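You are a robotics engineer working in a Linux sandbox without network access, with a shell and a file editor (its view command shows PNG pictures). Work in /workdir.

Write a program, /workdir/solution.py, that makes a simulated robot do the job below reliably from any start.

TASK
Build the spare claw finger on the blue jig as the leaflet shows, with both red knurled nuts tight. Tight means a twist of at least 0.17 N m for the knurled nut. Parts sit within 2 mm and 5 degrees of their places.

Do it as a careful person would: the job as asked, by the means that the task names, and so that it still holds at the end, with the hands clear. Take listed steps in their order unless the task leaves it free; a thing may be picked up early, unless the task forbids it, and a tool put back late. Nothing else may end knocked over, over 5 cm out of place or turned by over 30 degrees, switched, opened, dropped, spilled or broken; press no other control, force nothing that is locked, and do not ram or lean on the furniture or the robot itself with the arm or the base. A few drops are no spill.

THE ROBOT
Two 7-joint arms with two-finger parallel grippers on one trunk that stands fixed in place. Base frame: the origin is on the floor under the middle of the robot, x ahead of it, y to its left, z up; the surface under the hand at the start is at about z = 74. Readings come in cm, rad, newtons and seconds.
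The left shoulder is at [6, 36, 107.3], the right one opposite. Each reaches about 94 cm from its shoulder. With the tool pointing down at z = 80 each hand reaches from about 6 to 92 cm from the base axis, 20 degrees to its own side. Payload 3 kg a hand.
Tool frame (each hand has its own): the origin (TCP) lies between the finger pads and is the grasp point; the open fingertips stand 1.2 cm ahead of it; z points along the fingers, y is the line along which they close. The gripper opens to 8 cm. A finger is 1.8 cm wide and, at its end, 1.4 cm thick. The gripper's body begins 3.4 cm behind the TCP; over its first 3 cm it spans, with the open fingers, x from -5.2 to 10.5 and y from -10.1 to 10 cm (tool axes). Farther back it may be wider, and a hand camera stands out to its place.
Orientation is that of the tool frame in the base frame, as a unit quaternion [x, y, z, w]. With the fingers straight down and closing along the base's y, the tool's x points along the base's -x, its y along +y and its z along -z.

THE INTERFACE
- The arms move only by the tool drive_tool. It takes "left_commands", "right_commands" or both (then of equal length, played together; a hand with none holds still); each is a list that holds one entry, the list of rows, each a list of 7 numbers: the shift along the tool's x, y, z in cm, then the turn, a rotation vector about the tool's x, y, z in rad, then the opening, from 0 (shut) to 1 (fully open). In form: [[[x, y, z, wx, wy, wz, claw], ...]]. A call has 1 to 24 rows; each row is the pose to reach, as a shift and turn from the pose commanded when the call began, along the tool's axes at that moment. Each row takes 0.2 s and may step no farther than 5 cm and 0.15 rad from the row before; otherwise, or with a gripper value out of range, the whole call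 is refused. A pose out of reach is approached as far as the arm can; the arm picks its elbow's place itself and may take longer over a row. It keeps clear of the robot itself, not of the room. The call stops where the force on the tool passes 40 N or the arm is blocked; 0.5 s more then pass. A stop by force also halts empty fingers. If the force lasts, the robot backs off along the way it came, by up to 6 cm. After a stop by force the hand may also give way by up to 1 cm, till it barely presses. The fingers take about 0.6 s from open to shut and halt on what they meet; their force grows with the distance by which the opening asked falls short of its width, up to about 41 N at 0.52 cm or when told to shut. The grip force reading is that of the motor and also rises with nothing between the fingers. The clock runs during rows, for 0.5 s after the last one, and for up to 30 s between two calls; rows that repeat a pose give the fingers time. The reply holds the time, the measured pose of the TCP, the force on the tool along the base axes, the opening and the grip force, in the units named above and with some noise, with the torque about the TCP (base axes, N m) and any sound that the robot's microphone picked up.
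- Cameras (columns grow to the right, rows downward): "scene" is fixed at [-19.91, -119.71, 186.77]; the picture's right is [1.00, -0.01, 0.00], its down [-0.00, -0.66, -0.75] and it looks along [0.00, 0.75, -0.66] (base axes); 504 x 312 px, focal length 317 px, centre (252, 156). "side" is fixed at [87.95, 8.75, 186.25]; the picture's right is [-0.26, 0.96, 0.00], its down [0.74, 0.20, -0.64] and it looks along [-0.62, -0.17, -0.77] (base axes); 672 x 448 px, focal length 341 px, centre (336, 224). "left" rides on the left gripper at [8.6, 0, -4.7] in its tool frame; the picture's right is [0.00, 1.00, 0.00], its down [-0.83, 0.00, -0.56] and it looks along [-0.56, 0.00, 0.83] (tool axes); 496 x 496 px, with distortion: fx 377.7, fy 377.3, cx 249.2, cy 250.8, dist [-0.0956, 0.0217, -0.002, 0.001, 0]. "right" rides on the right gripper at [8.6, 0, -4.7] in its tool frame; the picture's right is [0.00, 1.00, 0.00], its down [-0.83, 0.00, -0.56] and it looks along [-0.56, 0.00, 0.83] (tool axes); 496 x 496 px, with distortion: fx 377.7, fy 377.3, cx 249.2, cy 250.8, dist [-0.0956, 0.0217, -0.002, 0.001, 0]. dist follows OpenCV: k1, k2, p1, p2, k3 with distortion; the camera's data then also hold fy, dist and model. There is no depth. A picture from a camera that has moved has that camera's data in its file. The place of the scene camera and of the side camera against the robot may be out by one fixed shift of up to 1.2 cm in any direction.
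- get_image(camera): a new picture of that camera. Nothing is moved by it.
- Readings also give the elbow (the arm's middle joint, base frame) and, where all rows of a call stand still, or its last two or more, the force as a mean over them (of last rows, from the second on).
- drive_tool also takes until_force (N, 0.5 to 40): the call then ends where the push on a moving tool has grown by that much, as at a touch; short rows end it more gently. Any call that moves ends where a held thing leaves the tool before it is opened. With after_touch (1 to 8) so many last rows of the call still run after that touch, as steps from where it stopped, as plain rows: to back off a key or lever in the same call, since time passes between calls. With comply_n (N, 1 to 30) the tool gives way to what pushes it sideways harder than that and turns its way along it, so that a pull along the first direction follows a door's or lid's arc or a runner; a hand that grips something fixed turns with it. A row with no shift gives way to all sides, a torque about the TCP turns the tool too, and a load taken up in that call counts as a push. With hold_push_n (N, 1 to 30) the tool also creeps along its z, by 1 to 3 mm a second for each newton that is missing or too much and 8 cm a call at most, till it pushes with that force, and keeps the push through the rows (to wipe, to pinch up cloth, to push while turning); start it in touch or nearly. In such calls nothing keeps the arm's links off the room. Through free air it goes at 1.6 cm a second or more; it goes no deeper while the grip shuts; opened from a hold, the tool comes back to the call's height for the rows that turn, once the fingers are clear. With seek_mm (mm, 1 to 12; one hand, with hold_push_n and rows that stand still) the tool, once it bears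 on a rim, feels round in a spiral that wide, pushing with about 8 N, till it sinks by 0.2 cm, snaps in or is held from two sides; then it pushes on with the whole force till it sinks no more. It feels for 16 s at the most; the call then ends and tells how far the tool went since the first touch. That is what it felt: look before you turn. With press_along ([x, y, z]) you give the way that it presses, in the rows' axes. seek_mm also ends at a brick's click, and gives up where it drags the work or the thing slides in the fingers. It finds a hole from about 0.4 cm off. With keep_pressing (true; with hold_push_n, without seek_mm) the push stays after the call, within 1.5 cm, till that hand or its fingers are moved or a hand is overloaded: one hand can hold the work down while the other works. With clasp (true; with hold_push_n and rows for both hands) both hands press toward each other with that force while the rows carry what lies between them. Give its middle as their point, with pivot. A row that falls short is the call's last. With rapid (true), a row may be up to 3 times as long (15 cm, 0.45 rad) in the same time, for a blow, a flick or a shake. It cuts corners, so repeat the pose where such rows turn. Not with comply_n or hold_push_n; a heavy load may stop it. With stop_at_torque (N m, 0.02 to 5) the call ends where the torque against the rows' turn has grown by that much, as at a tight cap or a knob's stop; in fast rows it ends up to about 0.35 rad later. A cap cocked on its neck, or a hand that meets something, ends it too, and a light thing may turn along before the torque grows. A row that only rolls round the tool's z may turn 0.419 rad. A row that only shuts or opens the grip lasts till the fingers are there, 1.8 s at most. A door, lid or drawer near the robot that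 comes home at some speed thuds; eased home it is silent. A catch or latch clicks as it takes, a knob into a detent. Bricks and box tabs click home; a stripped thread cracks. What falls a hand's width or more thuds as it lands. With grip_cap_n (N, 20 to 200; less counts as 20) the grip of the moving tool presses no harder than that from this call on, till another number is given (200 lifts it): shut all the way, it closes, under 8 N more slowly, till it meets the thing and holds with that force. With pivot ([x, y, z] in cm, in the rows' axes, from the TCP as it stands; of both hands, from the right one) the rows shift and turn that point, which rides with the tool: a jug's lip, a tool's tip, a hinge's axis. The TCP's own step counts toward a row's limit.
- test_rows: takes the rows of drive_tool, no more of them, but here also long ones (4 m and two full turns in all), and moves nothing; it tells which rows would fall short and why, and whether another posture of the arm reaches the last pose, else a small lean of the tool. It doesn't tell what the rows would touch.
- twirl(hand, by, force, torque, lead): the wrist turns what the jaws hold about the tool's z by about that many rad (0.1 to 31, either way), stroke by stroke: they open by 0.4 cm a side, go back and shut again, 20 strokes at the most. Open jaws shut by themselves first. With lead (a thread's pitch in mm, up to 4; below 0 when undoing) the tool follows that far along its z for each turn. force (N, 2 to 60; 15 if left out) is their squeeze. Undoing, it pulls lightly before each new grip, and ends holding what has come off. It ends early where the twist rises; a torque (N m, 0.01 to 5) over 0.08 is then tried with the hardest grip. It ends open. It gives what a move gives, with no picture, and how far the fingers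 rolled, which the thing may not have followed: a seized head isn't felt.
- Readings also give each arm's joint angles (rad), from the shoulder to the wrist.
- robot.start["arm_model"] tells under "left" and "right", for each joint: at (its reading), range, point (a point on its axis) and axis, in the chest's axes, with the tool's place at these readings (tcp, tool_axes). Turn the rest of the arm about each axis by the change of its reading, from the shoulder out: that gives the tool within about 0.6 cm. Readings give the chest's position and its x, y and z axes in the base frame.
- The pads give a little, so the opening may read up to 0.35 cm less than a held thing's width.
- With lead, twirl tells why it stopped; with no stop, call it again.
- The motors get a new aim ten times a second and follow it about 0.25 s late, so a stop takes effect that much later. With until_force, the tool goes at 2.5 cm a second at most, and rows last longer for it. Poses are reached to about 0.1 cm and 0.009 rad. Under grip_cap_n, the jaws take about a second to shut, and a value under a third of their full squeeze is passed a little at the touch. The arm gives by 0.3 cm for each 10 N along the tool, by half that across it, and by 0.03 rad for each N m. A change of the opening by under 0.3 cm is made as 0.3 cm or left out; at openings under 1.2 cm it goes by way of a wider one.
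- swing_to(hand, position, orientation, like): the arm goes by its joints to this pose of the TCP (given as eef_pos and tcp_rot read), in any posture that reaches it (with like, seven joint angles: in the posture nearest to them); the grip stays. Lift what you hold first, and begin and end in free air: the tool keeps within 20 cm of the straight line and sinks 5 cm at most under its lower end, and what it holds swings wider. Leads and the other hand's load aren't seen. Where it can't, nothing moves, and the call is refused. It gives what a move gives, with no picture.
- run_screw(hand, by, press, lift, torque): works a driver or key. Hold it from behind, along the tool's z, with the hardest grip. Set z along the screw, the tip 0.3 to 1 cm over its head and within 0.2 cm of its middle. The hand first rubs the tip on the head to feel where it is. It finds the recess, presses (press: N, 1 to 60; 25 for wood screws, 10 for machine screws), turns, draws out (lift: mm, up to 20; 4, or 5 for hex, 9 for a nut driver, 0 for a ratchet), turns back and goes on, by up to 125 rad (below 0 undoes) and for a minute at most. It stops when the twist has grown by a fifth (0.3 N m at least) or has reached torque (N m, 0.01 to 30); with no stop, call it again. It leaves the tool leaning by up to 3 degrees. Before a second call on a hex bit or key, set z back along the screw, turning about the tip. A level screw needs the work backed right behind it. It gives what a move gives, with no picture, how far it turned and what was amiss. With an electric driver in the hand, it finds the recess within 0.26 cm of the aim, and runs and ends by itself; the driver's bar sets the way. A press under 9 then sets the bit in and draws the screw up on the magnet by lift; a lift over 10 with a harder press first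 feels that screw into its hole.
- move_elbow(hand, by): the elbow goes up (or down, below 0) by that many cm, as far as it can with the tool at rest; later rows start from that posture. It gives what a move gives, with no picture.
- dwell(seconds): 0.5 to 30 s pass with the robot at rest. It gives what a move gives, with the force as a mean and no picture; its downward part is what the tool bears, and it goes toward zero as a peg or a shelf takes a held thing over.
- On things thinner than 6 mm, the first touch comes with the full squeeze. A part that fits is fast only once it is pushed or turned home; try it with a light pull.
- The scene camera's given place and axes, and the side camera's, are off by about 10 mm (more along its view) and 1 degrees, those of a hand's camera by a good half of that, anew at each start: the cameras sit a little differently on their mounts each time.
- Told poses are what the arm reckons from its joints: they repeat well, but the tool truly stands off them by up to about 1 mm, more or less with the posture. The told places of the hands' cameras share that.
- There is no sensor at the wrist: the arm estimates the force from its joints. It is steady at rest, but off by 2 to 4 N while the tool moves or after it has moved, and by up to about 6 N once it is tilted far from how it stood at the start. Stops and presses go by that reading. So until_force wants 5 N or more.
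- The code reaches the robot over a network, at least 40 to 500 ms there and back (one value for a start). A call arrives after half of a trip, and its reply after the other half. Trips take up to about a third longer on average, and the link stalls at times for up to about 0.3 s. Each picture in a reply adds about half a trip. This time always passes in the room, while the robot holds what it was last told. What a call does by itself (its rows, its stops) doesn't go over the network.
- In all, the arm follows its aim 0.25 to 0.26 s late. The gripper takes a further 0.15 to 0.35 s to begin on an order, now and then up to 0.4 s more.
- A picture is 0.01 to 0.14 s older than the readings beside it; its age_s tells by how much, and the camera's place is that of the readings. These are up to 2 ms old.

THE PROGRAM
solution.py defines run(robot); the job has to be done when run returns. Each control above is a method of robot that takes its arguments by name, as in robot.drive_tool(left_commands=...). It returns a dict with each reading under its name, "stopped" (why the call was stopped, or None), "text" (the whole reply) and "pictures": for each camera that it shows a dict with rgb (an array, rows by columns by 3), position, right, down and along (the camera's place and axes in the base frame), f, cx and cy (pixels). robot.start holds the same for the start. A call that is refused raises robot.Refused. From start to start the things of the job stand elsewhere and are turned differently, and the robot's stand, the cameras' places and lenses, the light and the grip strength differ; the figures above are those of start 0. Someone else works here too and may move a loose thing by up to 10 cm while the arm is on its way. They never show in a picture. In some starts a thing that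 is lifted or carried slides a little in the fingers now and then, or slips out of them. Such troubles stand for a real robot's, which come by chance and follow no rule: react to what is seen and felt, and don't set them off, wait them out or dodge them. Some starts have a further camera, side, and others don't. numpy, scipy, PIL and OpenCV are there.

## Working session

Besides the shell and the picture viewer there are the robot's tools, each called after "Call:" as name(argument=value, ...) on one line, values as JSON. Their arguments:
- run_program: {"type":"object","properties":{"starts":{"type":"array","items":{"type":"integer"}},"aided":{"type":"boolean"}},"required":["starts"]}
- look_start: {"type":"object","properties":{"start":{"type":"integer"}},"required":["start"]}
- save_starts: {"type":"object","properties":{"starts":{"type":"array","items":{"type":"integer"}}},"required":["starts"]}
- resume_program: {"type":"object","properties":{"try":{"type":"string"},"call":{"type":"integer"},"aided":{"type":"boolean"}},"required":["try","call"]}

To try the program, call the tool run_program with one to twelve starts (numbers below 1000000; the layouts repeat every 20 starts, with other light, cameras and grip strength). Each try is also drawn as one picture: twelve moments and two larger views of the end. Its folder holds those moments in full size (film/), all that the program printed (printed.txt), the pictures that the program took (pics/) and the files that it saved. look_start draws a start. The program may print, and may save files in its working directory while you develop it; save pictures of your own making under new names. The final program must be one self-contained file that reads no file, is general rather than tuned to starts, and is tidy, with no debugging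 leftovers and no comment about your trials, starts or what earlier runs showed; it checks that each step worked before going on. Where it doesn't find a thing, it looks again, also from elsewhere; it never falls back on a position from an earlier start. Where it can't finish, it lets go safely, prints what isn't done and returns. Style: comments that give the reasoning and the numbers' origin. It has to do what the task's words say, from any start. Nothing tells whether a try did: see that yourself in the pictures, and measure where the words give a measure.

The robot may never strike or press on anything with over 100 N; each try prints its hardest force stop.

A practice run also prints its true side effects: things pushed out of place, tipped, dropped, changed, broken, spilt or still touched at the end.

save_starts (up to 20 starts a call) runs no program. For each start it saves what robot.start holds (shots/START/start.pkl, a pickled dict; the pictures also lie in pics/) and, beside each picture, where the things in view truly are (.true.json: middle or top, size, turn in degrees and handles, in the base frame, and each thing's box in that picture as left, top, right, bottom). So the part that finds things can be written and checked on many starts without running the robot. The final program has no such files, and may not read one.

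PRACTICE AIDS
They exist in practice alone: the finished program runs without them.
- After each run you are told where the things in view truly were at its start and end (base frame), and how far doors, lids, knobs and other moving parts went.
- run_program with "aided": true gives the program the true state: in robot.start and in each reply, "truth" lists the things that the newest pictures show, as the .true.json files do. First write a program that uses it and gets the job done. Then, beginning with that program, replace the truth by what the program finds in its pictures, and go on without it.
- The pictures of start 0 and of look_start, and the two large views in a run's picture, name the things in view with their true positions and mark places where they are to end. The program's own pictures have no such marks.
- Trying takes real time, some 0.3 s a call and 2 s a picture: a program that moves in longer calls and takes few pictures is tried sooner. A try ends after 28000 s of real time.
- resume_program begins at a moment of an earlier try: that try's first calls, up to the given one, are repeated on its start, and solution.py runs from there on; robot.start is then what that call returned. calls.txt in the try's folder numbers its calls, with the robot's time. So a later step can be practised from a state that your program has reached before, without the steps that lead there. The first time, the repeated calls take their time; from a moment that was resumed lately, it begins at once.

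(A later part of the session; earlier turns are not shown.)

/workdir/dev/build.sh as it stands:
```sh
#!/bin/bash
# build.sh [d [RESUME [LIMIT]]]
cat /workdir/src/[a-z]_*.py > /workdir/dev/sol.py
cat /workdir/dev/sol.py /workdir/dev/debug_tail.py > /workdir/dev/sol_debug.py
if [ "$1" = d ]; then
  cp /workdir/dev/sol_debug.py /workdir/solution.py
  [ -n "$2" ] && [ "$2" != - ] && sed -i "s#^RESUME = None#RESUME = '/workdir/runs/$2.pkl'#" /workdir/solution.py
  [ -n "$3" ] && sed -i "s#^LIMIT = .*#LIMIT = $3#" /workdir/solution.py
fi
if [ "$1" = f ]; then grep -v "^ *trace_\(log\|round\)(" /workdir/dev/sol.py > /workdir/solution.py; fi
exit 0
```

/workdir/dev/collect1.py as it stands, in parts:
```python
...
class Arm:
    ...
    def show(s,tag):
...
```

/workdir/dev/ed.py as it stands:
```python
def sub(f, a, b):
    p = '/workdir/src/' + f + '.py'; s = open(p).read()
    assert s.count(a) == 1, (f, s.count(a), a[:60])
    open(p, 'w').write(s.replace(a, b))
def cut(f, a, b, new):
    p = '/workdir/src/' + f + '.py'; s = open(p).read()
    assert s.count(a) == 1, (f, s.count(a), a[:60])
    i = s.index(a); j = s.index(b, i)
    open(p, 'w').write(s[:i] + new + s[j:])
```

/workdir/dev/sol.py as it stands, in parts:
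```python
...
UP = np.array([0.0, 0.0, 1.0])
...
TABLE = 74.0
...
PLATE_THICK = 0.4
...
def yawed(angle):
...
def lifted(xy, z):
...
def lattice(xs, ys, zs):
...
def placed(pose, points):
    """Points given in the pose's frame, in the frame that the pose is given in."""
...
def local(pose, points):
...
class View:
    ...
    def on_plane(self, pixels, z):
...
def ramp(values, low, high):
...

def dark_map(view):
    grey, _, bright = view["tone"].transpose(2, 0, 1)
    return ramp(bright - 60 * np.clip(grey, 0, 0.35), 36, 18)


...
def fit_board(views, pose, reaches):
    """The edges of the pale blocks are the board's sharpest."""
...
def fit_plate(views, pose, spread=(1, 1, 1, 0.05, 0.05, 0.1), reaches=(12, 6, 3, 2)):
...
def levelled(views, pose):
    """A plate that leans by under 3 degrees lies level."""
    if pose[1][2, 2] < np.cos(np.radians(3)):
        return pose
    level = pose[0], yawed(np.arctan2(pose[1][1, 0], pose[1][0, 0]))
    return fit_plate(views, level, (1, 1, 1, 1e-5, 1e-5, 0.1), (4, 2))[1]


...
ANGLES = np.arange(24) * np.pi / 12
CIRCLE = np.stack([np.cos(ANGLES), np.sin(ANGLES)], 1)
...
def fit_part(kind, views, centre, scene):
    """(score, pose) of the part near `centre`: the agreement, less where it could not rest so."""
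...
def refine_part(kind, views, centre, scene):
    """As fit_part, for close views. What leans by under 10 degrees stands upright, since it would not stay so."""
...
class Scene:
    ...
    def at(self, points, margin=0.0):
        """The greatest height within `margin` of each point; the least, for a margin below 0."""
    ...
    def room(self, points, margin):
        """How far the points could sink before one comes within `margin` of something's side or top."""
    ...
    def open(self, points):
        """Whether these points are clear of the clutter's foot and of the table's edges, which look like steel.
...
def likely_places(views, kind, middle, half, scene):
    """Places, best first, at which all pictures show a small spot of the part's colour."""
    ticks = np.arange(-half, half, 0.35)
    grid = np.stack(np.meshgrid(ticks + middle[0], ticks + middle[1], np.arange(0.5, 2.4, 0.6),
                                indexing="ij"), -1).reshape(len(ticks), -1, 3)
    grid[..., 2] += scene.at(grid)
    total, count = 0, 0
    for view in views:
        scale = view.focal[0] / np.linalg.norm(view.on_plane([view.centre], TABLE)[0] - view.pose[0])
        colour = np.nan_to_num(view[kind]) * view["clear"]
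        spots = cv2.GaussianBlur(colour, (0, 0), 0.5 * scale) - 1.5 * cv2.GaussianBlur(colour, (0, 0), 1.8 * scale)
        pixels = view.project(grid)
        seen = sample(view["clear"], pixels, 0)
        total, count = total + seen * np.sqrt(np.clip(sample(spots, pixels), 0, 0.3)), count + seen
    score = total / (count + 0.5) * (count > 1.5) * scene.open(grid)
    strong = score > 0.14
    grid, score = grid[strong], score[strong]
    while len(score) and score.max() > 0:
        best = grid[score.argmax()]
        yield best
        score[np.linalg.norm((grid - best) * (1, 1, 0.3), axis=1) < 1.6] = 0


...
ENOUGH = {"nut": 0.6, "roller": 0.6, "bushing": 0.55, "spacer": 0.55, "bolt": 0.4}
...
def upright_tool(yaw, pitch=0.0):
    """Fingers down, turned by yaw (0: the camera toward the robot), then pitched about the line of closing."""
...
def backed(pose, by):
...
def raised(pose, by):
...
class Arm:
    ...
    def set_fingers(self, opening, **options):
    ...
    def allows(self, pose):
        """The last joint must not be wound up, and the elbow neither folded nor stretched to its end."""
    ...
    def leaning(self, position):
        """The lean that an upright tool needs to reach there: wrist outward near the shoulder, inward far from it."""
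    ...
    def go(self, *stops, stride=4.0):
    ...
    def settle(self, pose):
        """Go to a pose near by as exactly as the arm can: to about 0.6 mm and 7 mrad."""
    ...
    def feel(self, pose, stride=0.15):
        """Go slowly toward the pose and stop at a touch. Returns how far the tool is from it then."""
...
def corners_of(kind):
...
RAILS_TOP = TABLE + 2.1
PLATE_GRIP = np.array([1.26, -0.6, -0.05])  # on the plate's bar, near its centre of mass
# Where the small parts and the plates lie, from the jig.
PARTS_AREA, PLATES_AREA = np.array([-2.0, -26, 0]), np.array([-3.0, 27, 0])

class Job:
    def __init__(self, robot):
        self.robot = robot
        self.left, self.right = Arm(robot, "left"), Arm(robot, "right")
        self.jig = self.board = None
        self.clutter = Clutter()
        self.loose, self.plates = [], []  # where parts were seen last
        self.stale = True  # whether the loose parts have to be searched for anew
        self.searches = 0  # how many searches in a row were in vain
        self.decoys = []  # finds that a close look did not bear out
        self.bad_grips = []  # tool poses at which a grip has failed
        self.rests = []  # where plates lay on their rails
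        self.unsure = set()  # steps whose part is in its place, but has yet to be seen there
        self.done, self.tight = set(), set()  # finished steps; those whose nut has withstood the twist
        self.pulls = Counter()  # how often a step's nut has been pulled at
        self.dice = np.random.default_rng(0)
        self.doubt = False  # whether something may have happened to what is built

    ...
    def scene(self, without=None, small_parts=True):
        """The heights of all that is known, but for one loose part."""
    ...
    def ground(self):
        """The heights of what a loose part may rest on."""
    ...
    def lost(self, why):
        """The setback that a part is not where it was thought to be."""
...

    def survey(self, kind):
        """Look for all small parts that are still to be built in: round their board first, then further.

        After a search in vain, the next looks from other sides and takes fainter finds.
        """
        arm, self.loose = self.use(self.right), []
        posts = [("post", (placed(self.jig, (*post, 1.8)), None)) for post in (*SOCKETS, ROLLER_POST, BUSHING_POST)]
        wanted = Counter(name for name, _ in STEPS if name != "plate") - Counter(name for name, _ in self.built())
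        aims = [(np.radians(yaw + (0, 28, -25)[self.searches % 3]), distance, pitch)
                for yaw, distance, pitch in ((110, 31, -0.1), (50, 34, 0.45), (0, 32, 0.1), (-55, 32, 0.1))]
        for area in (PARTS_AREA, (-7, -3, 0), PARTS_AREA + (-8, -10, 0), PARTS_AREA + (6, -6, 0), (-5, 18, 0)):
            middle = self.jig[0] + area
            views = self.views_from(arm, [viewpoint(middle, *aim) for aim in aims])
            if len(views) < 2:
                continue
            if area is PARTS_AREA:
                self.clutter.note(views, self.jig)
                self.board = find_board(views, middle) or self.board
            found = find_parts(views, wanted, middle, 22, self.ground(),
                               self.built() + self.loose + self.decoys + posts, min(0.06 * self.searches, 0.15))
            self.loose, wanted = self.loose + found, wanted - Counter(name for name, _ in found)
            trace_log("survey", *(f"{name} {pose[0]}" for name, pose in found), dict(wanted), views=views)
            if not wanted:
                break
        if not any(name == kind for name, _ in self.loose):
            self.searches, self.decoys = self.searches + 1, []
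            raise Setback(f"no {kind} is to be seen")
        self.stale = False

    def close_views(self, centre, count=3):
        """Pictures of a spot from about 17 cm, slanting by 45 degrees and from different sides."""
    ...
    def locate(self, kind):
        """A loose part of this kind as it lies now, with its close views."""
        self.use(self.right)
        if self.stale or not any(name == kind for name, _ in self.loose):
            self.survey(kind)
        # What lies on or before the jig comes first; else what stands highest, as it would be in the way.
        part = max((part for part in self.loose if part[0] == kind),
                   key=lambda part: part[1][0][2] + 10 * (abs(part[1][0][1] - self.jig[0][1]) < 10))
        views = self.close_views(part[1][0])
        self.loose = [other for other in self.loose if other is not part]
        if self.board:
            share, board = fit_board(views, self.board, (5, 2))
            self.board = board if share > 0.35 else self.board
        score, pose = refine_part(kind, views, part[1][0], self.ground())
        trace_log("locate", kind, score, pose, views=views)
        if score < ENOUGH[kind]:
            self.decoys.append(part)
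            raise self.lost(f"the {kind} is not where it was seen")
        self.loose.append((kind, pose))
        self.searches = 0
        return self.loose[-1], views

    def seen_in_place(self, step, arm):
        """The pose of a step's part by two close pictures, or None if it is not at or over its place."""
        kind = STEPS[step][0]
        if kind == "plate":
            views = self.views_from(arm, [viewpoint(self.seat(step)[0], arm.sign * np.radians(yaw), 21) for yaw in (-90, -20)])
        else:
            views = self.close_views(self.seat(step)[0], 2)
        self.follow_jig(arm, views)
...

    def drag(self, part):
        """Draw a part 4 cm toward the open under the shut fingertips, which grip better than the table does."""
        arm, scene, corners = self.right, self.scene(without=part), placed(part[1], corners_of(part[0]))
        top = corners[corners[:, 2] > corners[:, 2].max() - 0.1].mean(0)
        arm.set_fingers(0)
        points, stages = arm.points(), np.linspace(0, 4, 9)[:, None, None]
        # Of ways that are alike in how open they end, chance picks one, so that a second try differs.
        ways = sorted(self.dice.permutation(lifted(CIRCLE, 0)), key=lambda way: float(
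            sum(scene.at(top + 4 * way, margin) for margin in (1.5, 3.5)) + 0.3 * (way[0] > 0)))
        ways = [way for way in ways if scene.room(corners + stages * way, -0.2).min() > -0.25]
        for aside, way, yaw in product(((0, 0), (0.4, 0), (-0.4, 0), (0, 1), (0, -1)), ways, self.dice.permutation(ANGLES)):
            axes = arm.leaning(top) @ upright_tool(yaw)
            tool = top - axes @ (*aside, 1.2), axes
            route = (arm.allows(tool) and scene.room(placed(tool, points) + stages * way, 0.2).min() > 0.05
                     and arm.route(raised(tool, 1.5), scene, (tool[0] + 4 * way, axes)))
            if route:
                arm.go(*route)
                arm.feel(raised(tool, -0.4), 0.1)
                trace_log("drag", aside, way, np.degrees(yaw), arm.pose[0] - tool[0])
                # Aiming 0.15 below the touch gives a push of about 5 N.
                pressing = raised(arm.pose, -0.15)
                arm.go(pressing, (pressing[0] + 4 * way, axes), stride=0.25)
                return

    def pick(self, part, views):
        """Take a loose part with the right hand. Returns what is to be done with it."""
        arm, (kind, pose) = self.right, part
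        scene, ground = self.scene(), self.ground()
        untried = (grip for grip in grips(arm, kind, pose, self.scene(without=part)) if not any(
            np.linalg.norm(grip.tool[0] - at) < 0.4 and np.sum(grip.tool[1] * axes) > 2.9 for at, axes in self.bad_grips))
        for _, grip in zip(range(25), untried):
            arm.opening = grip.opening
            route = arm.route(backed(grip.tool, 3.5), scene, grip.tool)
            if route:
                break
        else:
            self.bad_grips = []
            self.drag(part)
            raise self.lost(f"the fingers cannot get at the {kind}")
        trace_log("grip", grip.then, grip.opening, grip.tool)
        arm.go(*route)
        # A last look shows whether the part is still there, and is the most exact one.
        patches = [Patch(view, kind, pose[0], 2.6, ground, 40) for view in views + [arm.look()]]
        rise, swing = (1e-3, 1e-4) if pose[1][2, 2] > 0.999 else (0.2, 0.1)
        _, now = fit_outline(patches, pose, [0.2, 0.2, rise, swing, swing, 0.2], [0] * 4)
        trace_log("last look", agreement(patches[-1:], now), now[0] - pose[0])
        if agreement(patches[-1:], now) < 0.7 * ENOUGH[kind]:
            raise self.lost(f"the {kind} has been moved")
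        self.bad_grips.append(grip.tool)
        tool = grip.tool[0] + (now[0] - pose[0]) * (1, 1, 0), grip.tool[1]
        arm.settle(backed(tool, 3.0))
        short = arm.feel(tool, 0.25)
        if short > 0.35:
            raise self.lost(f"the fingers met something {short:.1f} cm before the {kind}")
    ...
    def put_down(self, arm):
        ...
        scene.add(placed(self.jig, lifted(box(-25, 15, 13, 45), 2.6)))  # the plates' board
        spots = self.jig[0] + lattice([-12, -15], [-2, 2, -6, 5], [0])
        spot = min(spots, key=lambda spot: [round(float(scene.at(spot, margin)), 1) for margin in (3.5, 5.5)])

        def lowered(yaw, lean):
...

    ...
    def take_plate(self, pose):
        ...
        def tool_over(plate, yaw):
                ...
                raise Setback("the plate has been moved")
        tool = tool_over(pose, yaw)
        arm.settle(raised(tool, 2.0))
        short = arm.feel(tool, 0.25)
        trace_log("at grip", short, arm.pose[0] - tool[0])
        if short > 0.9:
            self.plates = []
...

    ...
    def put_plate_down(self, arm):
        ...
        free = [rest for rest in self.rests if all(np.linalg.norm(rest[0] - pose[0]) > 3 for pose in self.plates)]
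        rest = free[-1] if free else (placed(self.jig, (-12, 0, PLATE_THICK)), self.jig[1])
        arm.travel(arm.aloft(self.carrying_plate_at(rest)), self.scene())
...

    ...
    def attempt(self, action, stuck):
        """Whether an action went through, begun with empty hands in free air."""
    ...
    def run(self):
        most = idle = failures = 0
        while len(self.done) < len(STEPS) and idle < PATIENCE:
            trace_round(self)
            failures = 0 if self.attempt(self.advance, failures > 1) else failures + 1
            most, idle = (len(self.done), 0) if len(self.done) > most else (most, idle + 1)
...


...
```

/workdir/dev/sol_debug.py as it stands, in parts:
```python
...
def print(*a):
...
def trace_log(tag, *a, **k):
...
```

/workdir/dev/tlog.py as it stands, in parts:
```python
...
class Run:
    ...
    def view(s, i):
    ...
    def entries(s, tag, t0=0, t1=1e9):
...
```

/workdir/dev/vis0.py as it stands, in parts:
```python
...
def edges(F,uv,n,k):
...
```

View /workdir/dev/a.png

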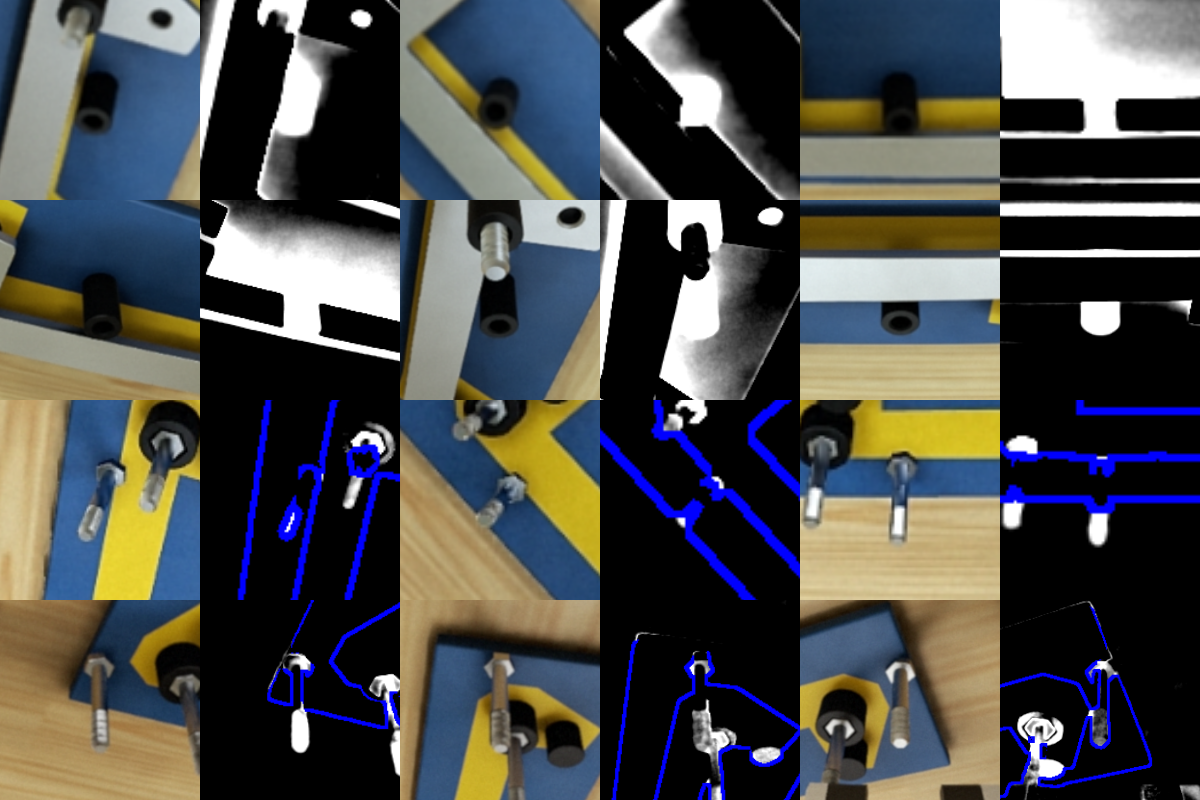

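```bash
cd /workdir/dev; python3 - <<'E'
from ed import *
sub('c_maps', '''def dark_map(view):
    grey, _, bright = view["tone"].transpose(2, 0, 1)
    return ramp(bright - 60 * np.clip(grey, 0, 0.35), 36, 18)''', '''def dark_map(view):
    """Black, but not the jig's blue in the shade."""
    grey, _, bright = view["tone"].transpose(2, 0, 1)
    return ramp(bright - 60 * np.clip(grey, 0, 0.35), 36, 18) * ramp(cv2.blur(view["blue"], (3, 3)), 24, 12)''')
sub('f_scene', '''    grid = np.stack(np.meshgrid(ticks + middle[0], ticks + middle[1], np.arange(0.5, 2.4, 0.6),
                                indexing="ij"), -1).reshape(len(ticks), -1, 3)
''', '''    # Of a standing bolt only the thread at its tip may show.
    heights = (0.5, 1.1, 1.7, 2.3) + (3.5,) * (kind == "bolt")
    grid = np.stack(np.meshgrid(ticks + middle[0], ticks + middle[1], heights, indexing="ij"), -1).reshape(len(ticks), -1, 3)
''')
sub('f_scene', '''        yield best
''', '''        yield np.r_[best[:2], min(best[2], scene.at(best) + 2.3)]
''')
sub('d_jig', '''    """A plate that leans by under 3 degrees lies level."""
    if pose[1][2, 2] < np.cos(np.radians(3)):
        return pose
    level = pose[0], yawed(np.arctan2(pose[1][1, 0], pose[1][0, 0]))
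    return fit_plate(views, level, (1, 1, 1, 1e-5, 1e-5, 0.1), (4, 2))[1]''', '''    """A plate that leans by under 3 degrees lies level, and one that is found this low lies flat on the table."""
    flat = pose[0][2] < TABLE + PLATE_THICK + 0.25
    if not flat and pose[1][2, 2] < np.cos(np.radians(3)):
        return pose
    level = lifted(pose[0][:2], TABLE + PLATE_THICK if flat else pose[0][2]), yawed(np.arctan2(pose[1][1, 0], pose[1][0, 0]))
    return fit_plate(views, level, (1, 1, 1e-5 if flat else 1, 1e-5, 1e-5, 0.1), (4, 2))[1]''')
sub('i_job', '''        self.searches = 0  # how many searches in a row were in vain
''', '''        self.failures = 0  # how many rounds in a row have ended in a setback
''')
sub('i_job', '''        After a search in vain, the next looks from other sides and takes fainter finds.
''', '''        After a setback it looks from other sides.
''')
sub('i_job', '[self.searches % 3]', '[self.failures % 3]')
sub('i_job', 'posts, min(0.06 * self.searches, 0.15))', 'posts, self.slack())')
sub('i_job', 'self.searches, self.decoys = self.searches + 1, []', 'self.decoys = []')
sub('i_job', '''    def survey(self, kind):''', '''    def slack(self):
        """By how much a part may match its outline worse than usual: it may lie where it shows badly."""
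        return np.clip(0.05 * (self.failures - 1), 0, 0.15)

    def survey(self, kind):''')
cut('i_job', '        views = self.close_views(part[1][0])\n', '        return self.loose[-1], views', '''        self.decoys.append(part)
        views = self.close_views(part[1][0])
        self.loose = [other for other in self.loose if other is not part]
        if self.board:
            share, board = fit_board(views, self.board, (5, 2))
            self.board = board if share > 0.35 else self.board
        score, pose = refine_part(kind, views, part[1][0], self.ground())
        trace_log("locate", kind, score, pose, views=views)
        if score < ENOUGH[kind] - self.slack():
            raise self.lost(f"the {kind} is not where it was seen")
        self.decoys.pop()
        self.loose.append((kind, pose))
''')
sub('i_job', '< 0.7 * ENOUGH[kind]:', '< 0.7 * ENOUGH[kind] - self.slack():')
sub('i_job', '''        most = idle = failures = 0
''', '''        most = idle = 0
''')
sub('i_job', 'failures = 0 if self.attempt(self.advance, failures > 1) else failures + 1', 'self.failures = 0 if self.attempt(self.advance, self.failures > 1) else self.failures + 1')
cut('i_job', '    def drag(self, part):', '    def pick(self', '''    def drag(self, arm, kind, pose, scene):
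        """Draw a part 4 cm toward the open under the shut fingertips, which grip better than the table does."""
        corners, stages = placed(pose, corners_of(kind)), np.linspace(0, 4, 9)[:, None, None]
        top = placed(pose, PLATE_GRIP) if kind == "plate" else corners[corners[:, 2] > corners[:, 2].max() - 0.1].mean(0)
        arm.set_fingers(0)

        def crowding(way):
            """With a share of chance in it, so that a second try differs from the first."""
            end = top + 4 * way
            return (scene.at(end, 1.5) + scene.at(end, 3.5)
                    + 0.1 * np.linalg.norm(end - self.jig[0] - FREE_AREA) + self.dice.uniform(0, 0.4))

        sunk, points = min(0, scene.room(corners, -0.2)), arm.points()
        ways = sorted((way for way in lifted(CIRCLE, 0) if scene.room(corners + stages * way, -0.2).min() > sunk - 0.25),
                      key=crowding)
        for aside, way, yaw in product(((0, 0), (0.4, 0), (-0.4, 0), (0, 1), (0, -1)), ways, self.dice.permutation(ANGLES)):
            axes = arm.leaning(top) @ upright_tool(yaw)
            tool = top - axes @ (*aside, 1.2), axes
            route = (arm.allows(tool) and scene.room(placed(tool, points) + stages * way, 0.2).min() > 0.05
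                     and arm.route(raised(tool, 1.5), scene, (tool[0] + 4 * way, axes)))
            if route:
                arm.go(*route)
                arm.feel(raised(tool, -0.4), 0.1)
                trace_log("drag", kind, aside, way, np.degrees(yaw), arm.pose[0] - tool[0])
                # Aiming 0.15 below the touch gives a push of about 5 N.
                pressing = raised(arm.pose, -0.15)
                arm.go(pressing, (pressing[0] + 4 * way, axes), stride=0.25)
                break
        raise self.lost(f"the fingers cannot get round the {kind}")

''')
sub('i_job', '''            self.drag(part)
            raise self.lost(f"the fingers cannot get at the {kind}")
''', '''            return self.drag(arm, kind, pose, self.scene(without=part))
''')
sub('i_job', '''        tool = tool_over(pose, yaw)
        arm.settle(raised(tool, 2.0))''', '''        tool = tool_over(pose, yaw)
        # The fingertips have to reach 2 mm down the plate's edges.
        if local(pose, backed(tool, -1.2)[0])[2] > -0.2 or self.failures % 3 == 2 and pose[0][2] < RAILS_TOP:
            return self.drag(arm, "plate", pose, scene)
        arm.settle(raised(tool, 2.0))''')
sub('i_job', '''# Where the small parts and the plates lie, from the jig.
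PARTS_AREA, PLATES_AREA = np.array([-2.0, -26, 0]), np.array([-3.0, 27, 0])''', '''# Where the small parts lie, where the plates, and where the table is free, from the jig.
PARTS_AREA, PLATES_AREA, FREE_AREA = np.array([(-2.0, -26, 0), (-3, 27, 0), (-12, 0, 0)])''')
sub('i_job', 'spots = self.jig[0] + lattice([-12, -15], [-2, 2, -6, 5], [0])', 'spots = self.jig[0] + FREE_AREA + lattice([0, -3], [-2, 2, -6, 5], [0])')
sub('i_job', 'placed(self.jig, (-12, 0, PLATE_THICK))', 'placed(self.jig, FREE_AREA + UP * PLATE_THICK)')
E
./build.sh; cat > t8.py <<'E'
from tlog import *
for name, kind, c, t0, t1 in (('029_start87','spacer',(52.9,10,76), 243, 520), ('029_start90','bolt',(61.1,2.1,77), 144, 790), ('029_start86','bolt',(55.4,-8.5,77), 86, 340)):
    r = Run(name); c = np.array(c)
    call = max(int(l.split()[3]) for l in open(r.dir+'/log.txt') if '== call' in l and float(l.split()[0]) < t0 + 20)
    job = r.job(call); g = job.ground(); out = []
    for a, k, t in r.entries('survey', t0, t1):
        vs = k['views']; mid = vs[0].on_plane([vs[0].centre], TABLE)[0]
        if np.linalg.norm(mid - c) > 20: continue
        pl = [p for _, p in zip(range(14), likely_places(vs, kind, mid, 22, g))]
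        i = [j for j, p in enumerate(pl) if np.linalg.norm((p - c)[:2]) < 1.2]
        s, p = fit_part(kind, vs, pl[i[0]] if i else c, g)
        out.append(f"{t:.0f}:{i[:1]} {s:.2f} {np.linalg.norm(p[0]-c):.1f}")
    print(name, *out, sep=' | ')
    for a, k, t in r.entries('locate', t0, t1):
        if np.linalg.norm(a[2][0]-c) < 1.5:
            s, p = refine_part(kind, k['views'], a[2][0], g); print('   locate', round(a[1],2), '->', round(s,2), p[0]-c, p[1][:,2])
E
python3 t8.py
```

```text
029_start87 | 303:[0] 0.76 0.2 | 350:[] 0.71 0.5 | 419:[0] 0.73 0.2
   locate 0.45 -> 0.78 [0.12 0.05 0.06] [ 0. -0.  1.]
   locate 0.5 -> 0.69 [0.04 0.05 0.06] [ 0. -0.  1.]
029_start90 | 220:[4] 0.18 0.0 | 325:[4] 0.17 0.1 | 432:[4] 0.18 0.1 | 542:[5] 0.27 0.1 | 648:[4] 0.33 0.2 | 770:[4] 0.33 0.2
   locate 0.51 -> 0.52 [0.   0.01 0.06] [ 0. -0.  1.]
029_start86 | 124:[5] 0.15 1.8 | 155:[8] 0.51 0.1 | 236:[8] 0.18 0.1 | 261:[8] 0.49 0.1 | 297:[8] 0.08 1.9 | 324:[8] 0.53 0.0
   locate 0.49 -> 0.5 [-0.13 -0.08  0.06] [-0. -0.  1.]
   locate 0.49 -> 0.49 [-0.15 -0.07  0.06] [-0. -0.  1.]
   locate 0.5 -> 0.5 [-0.12 -0.06  0.06] [-0. -0.  1.]
```

```bash
cd /workdir; ls; ls src dev; wc -l src/*; cat dev/build.sh
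```

```text
dev
dump.py
mont.py
pics
runs
shots
solution.py
src
src_023
src_024
src_028
start0
dev:
a.png
acc.pkl
base0.py
base1.py
big.pkl
bigba.py
bigba2.py
bolts_held.pkl
build.sh
cal.pkl
col.py
collect1.py
crops.py
data.py
dbg.py
debug_tail.py
ed.py
grey.py
maps.py
meas.py
meas2.py
mont.py
o1
o2
obs.pkl
shape.py
sol.py
sol_debug.py
sol_old.py
t1.py
t2.py
t3.py
t4.py
t5.py
t6.py
t7.py
t8.py
tb1.py
tb2.py
tb3.py
tb4.py
tb5.py
tcal.py
tfit.py
tgrip.py
tlog.py
tmc.py
tmc2.py
tplate.py
truth.py
tsurvey.py
tsurvey2.py
vis0.py
zoomk.py

src:
a_head.py
b_view.py
c_maps.py
d_jig.py
e_parts.py
f_scene.py
g_arm.py
h_grip.py
i_job.py
   97 src/a_head.py
   77 src/b_view.py
  127 src/c_maps.py
  204 src/d_jig.py
  203 src/e_parts.py
  141 src/f_scene.py
  242 src/g_arm.py
  100 src/h_grip.py
  744 src/i_job.py
 1935 total
#!/bin/bash
# build.sh [d [RESUME [LIMIT]]]
cat /workdir/src/[a-z]_*.py > /workdir/dev/sol.py
cat /workdir/dev/sol.py /workdir/dev/debug_tail.py > /workdir/dev/sol_debug.py
if [ "$1" = d ]; then
  cp /workdir/dev/sol_debug.py /workdir/solution.py
  [ -n "$2" ] && [ "$2" != - ] && sed -i "s#^RESUME = None#RESUME = '/workdir/runs/$2.pkl'#" /workdir/solution.py
  [ -n "$3" ] && sed -i "s#^LIMIT = .*#LIMIT = $3#" /workdir/solution.py
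fi
if [ "$1" = f ]; then grep -v "^ *trace_\(log\|round\)(" /workdir/dev/sol.py > /workdir/solution.py; fi
exit 0
```

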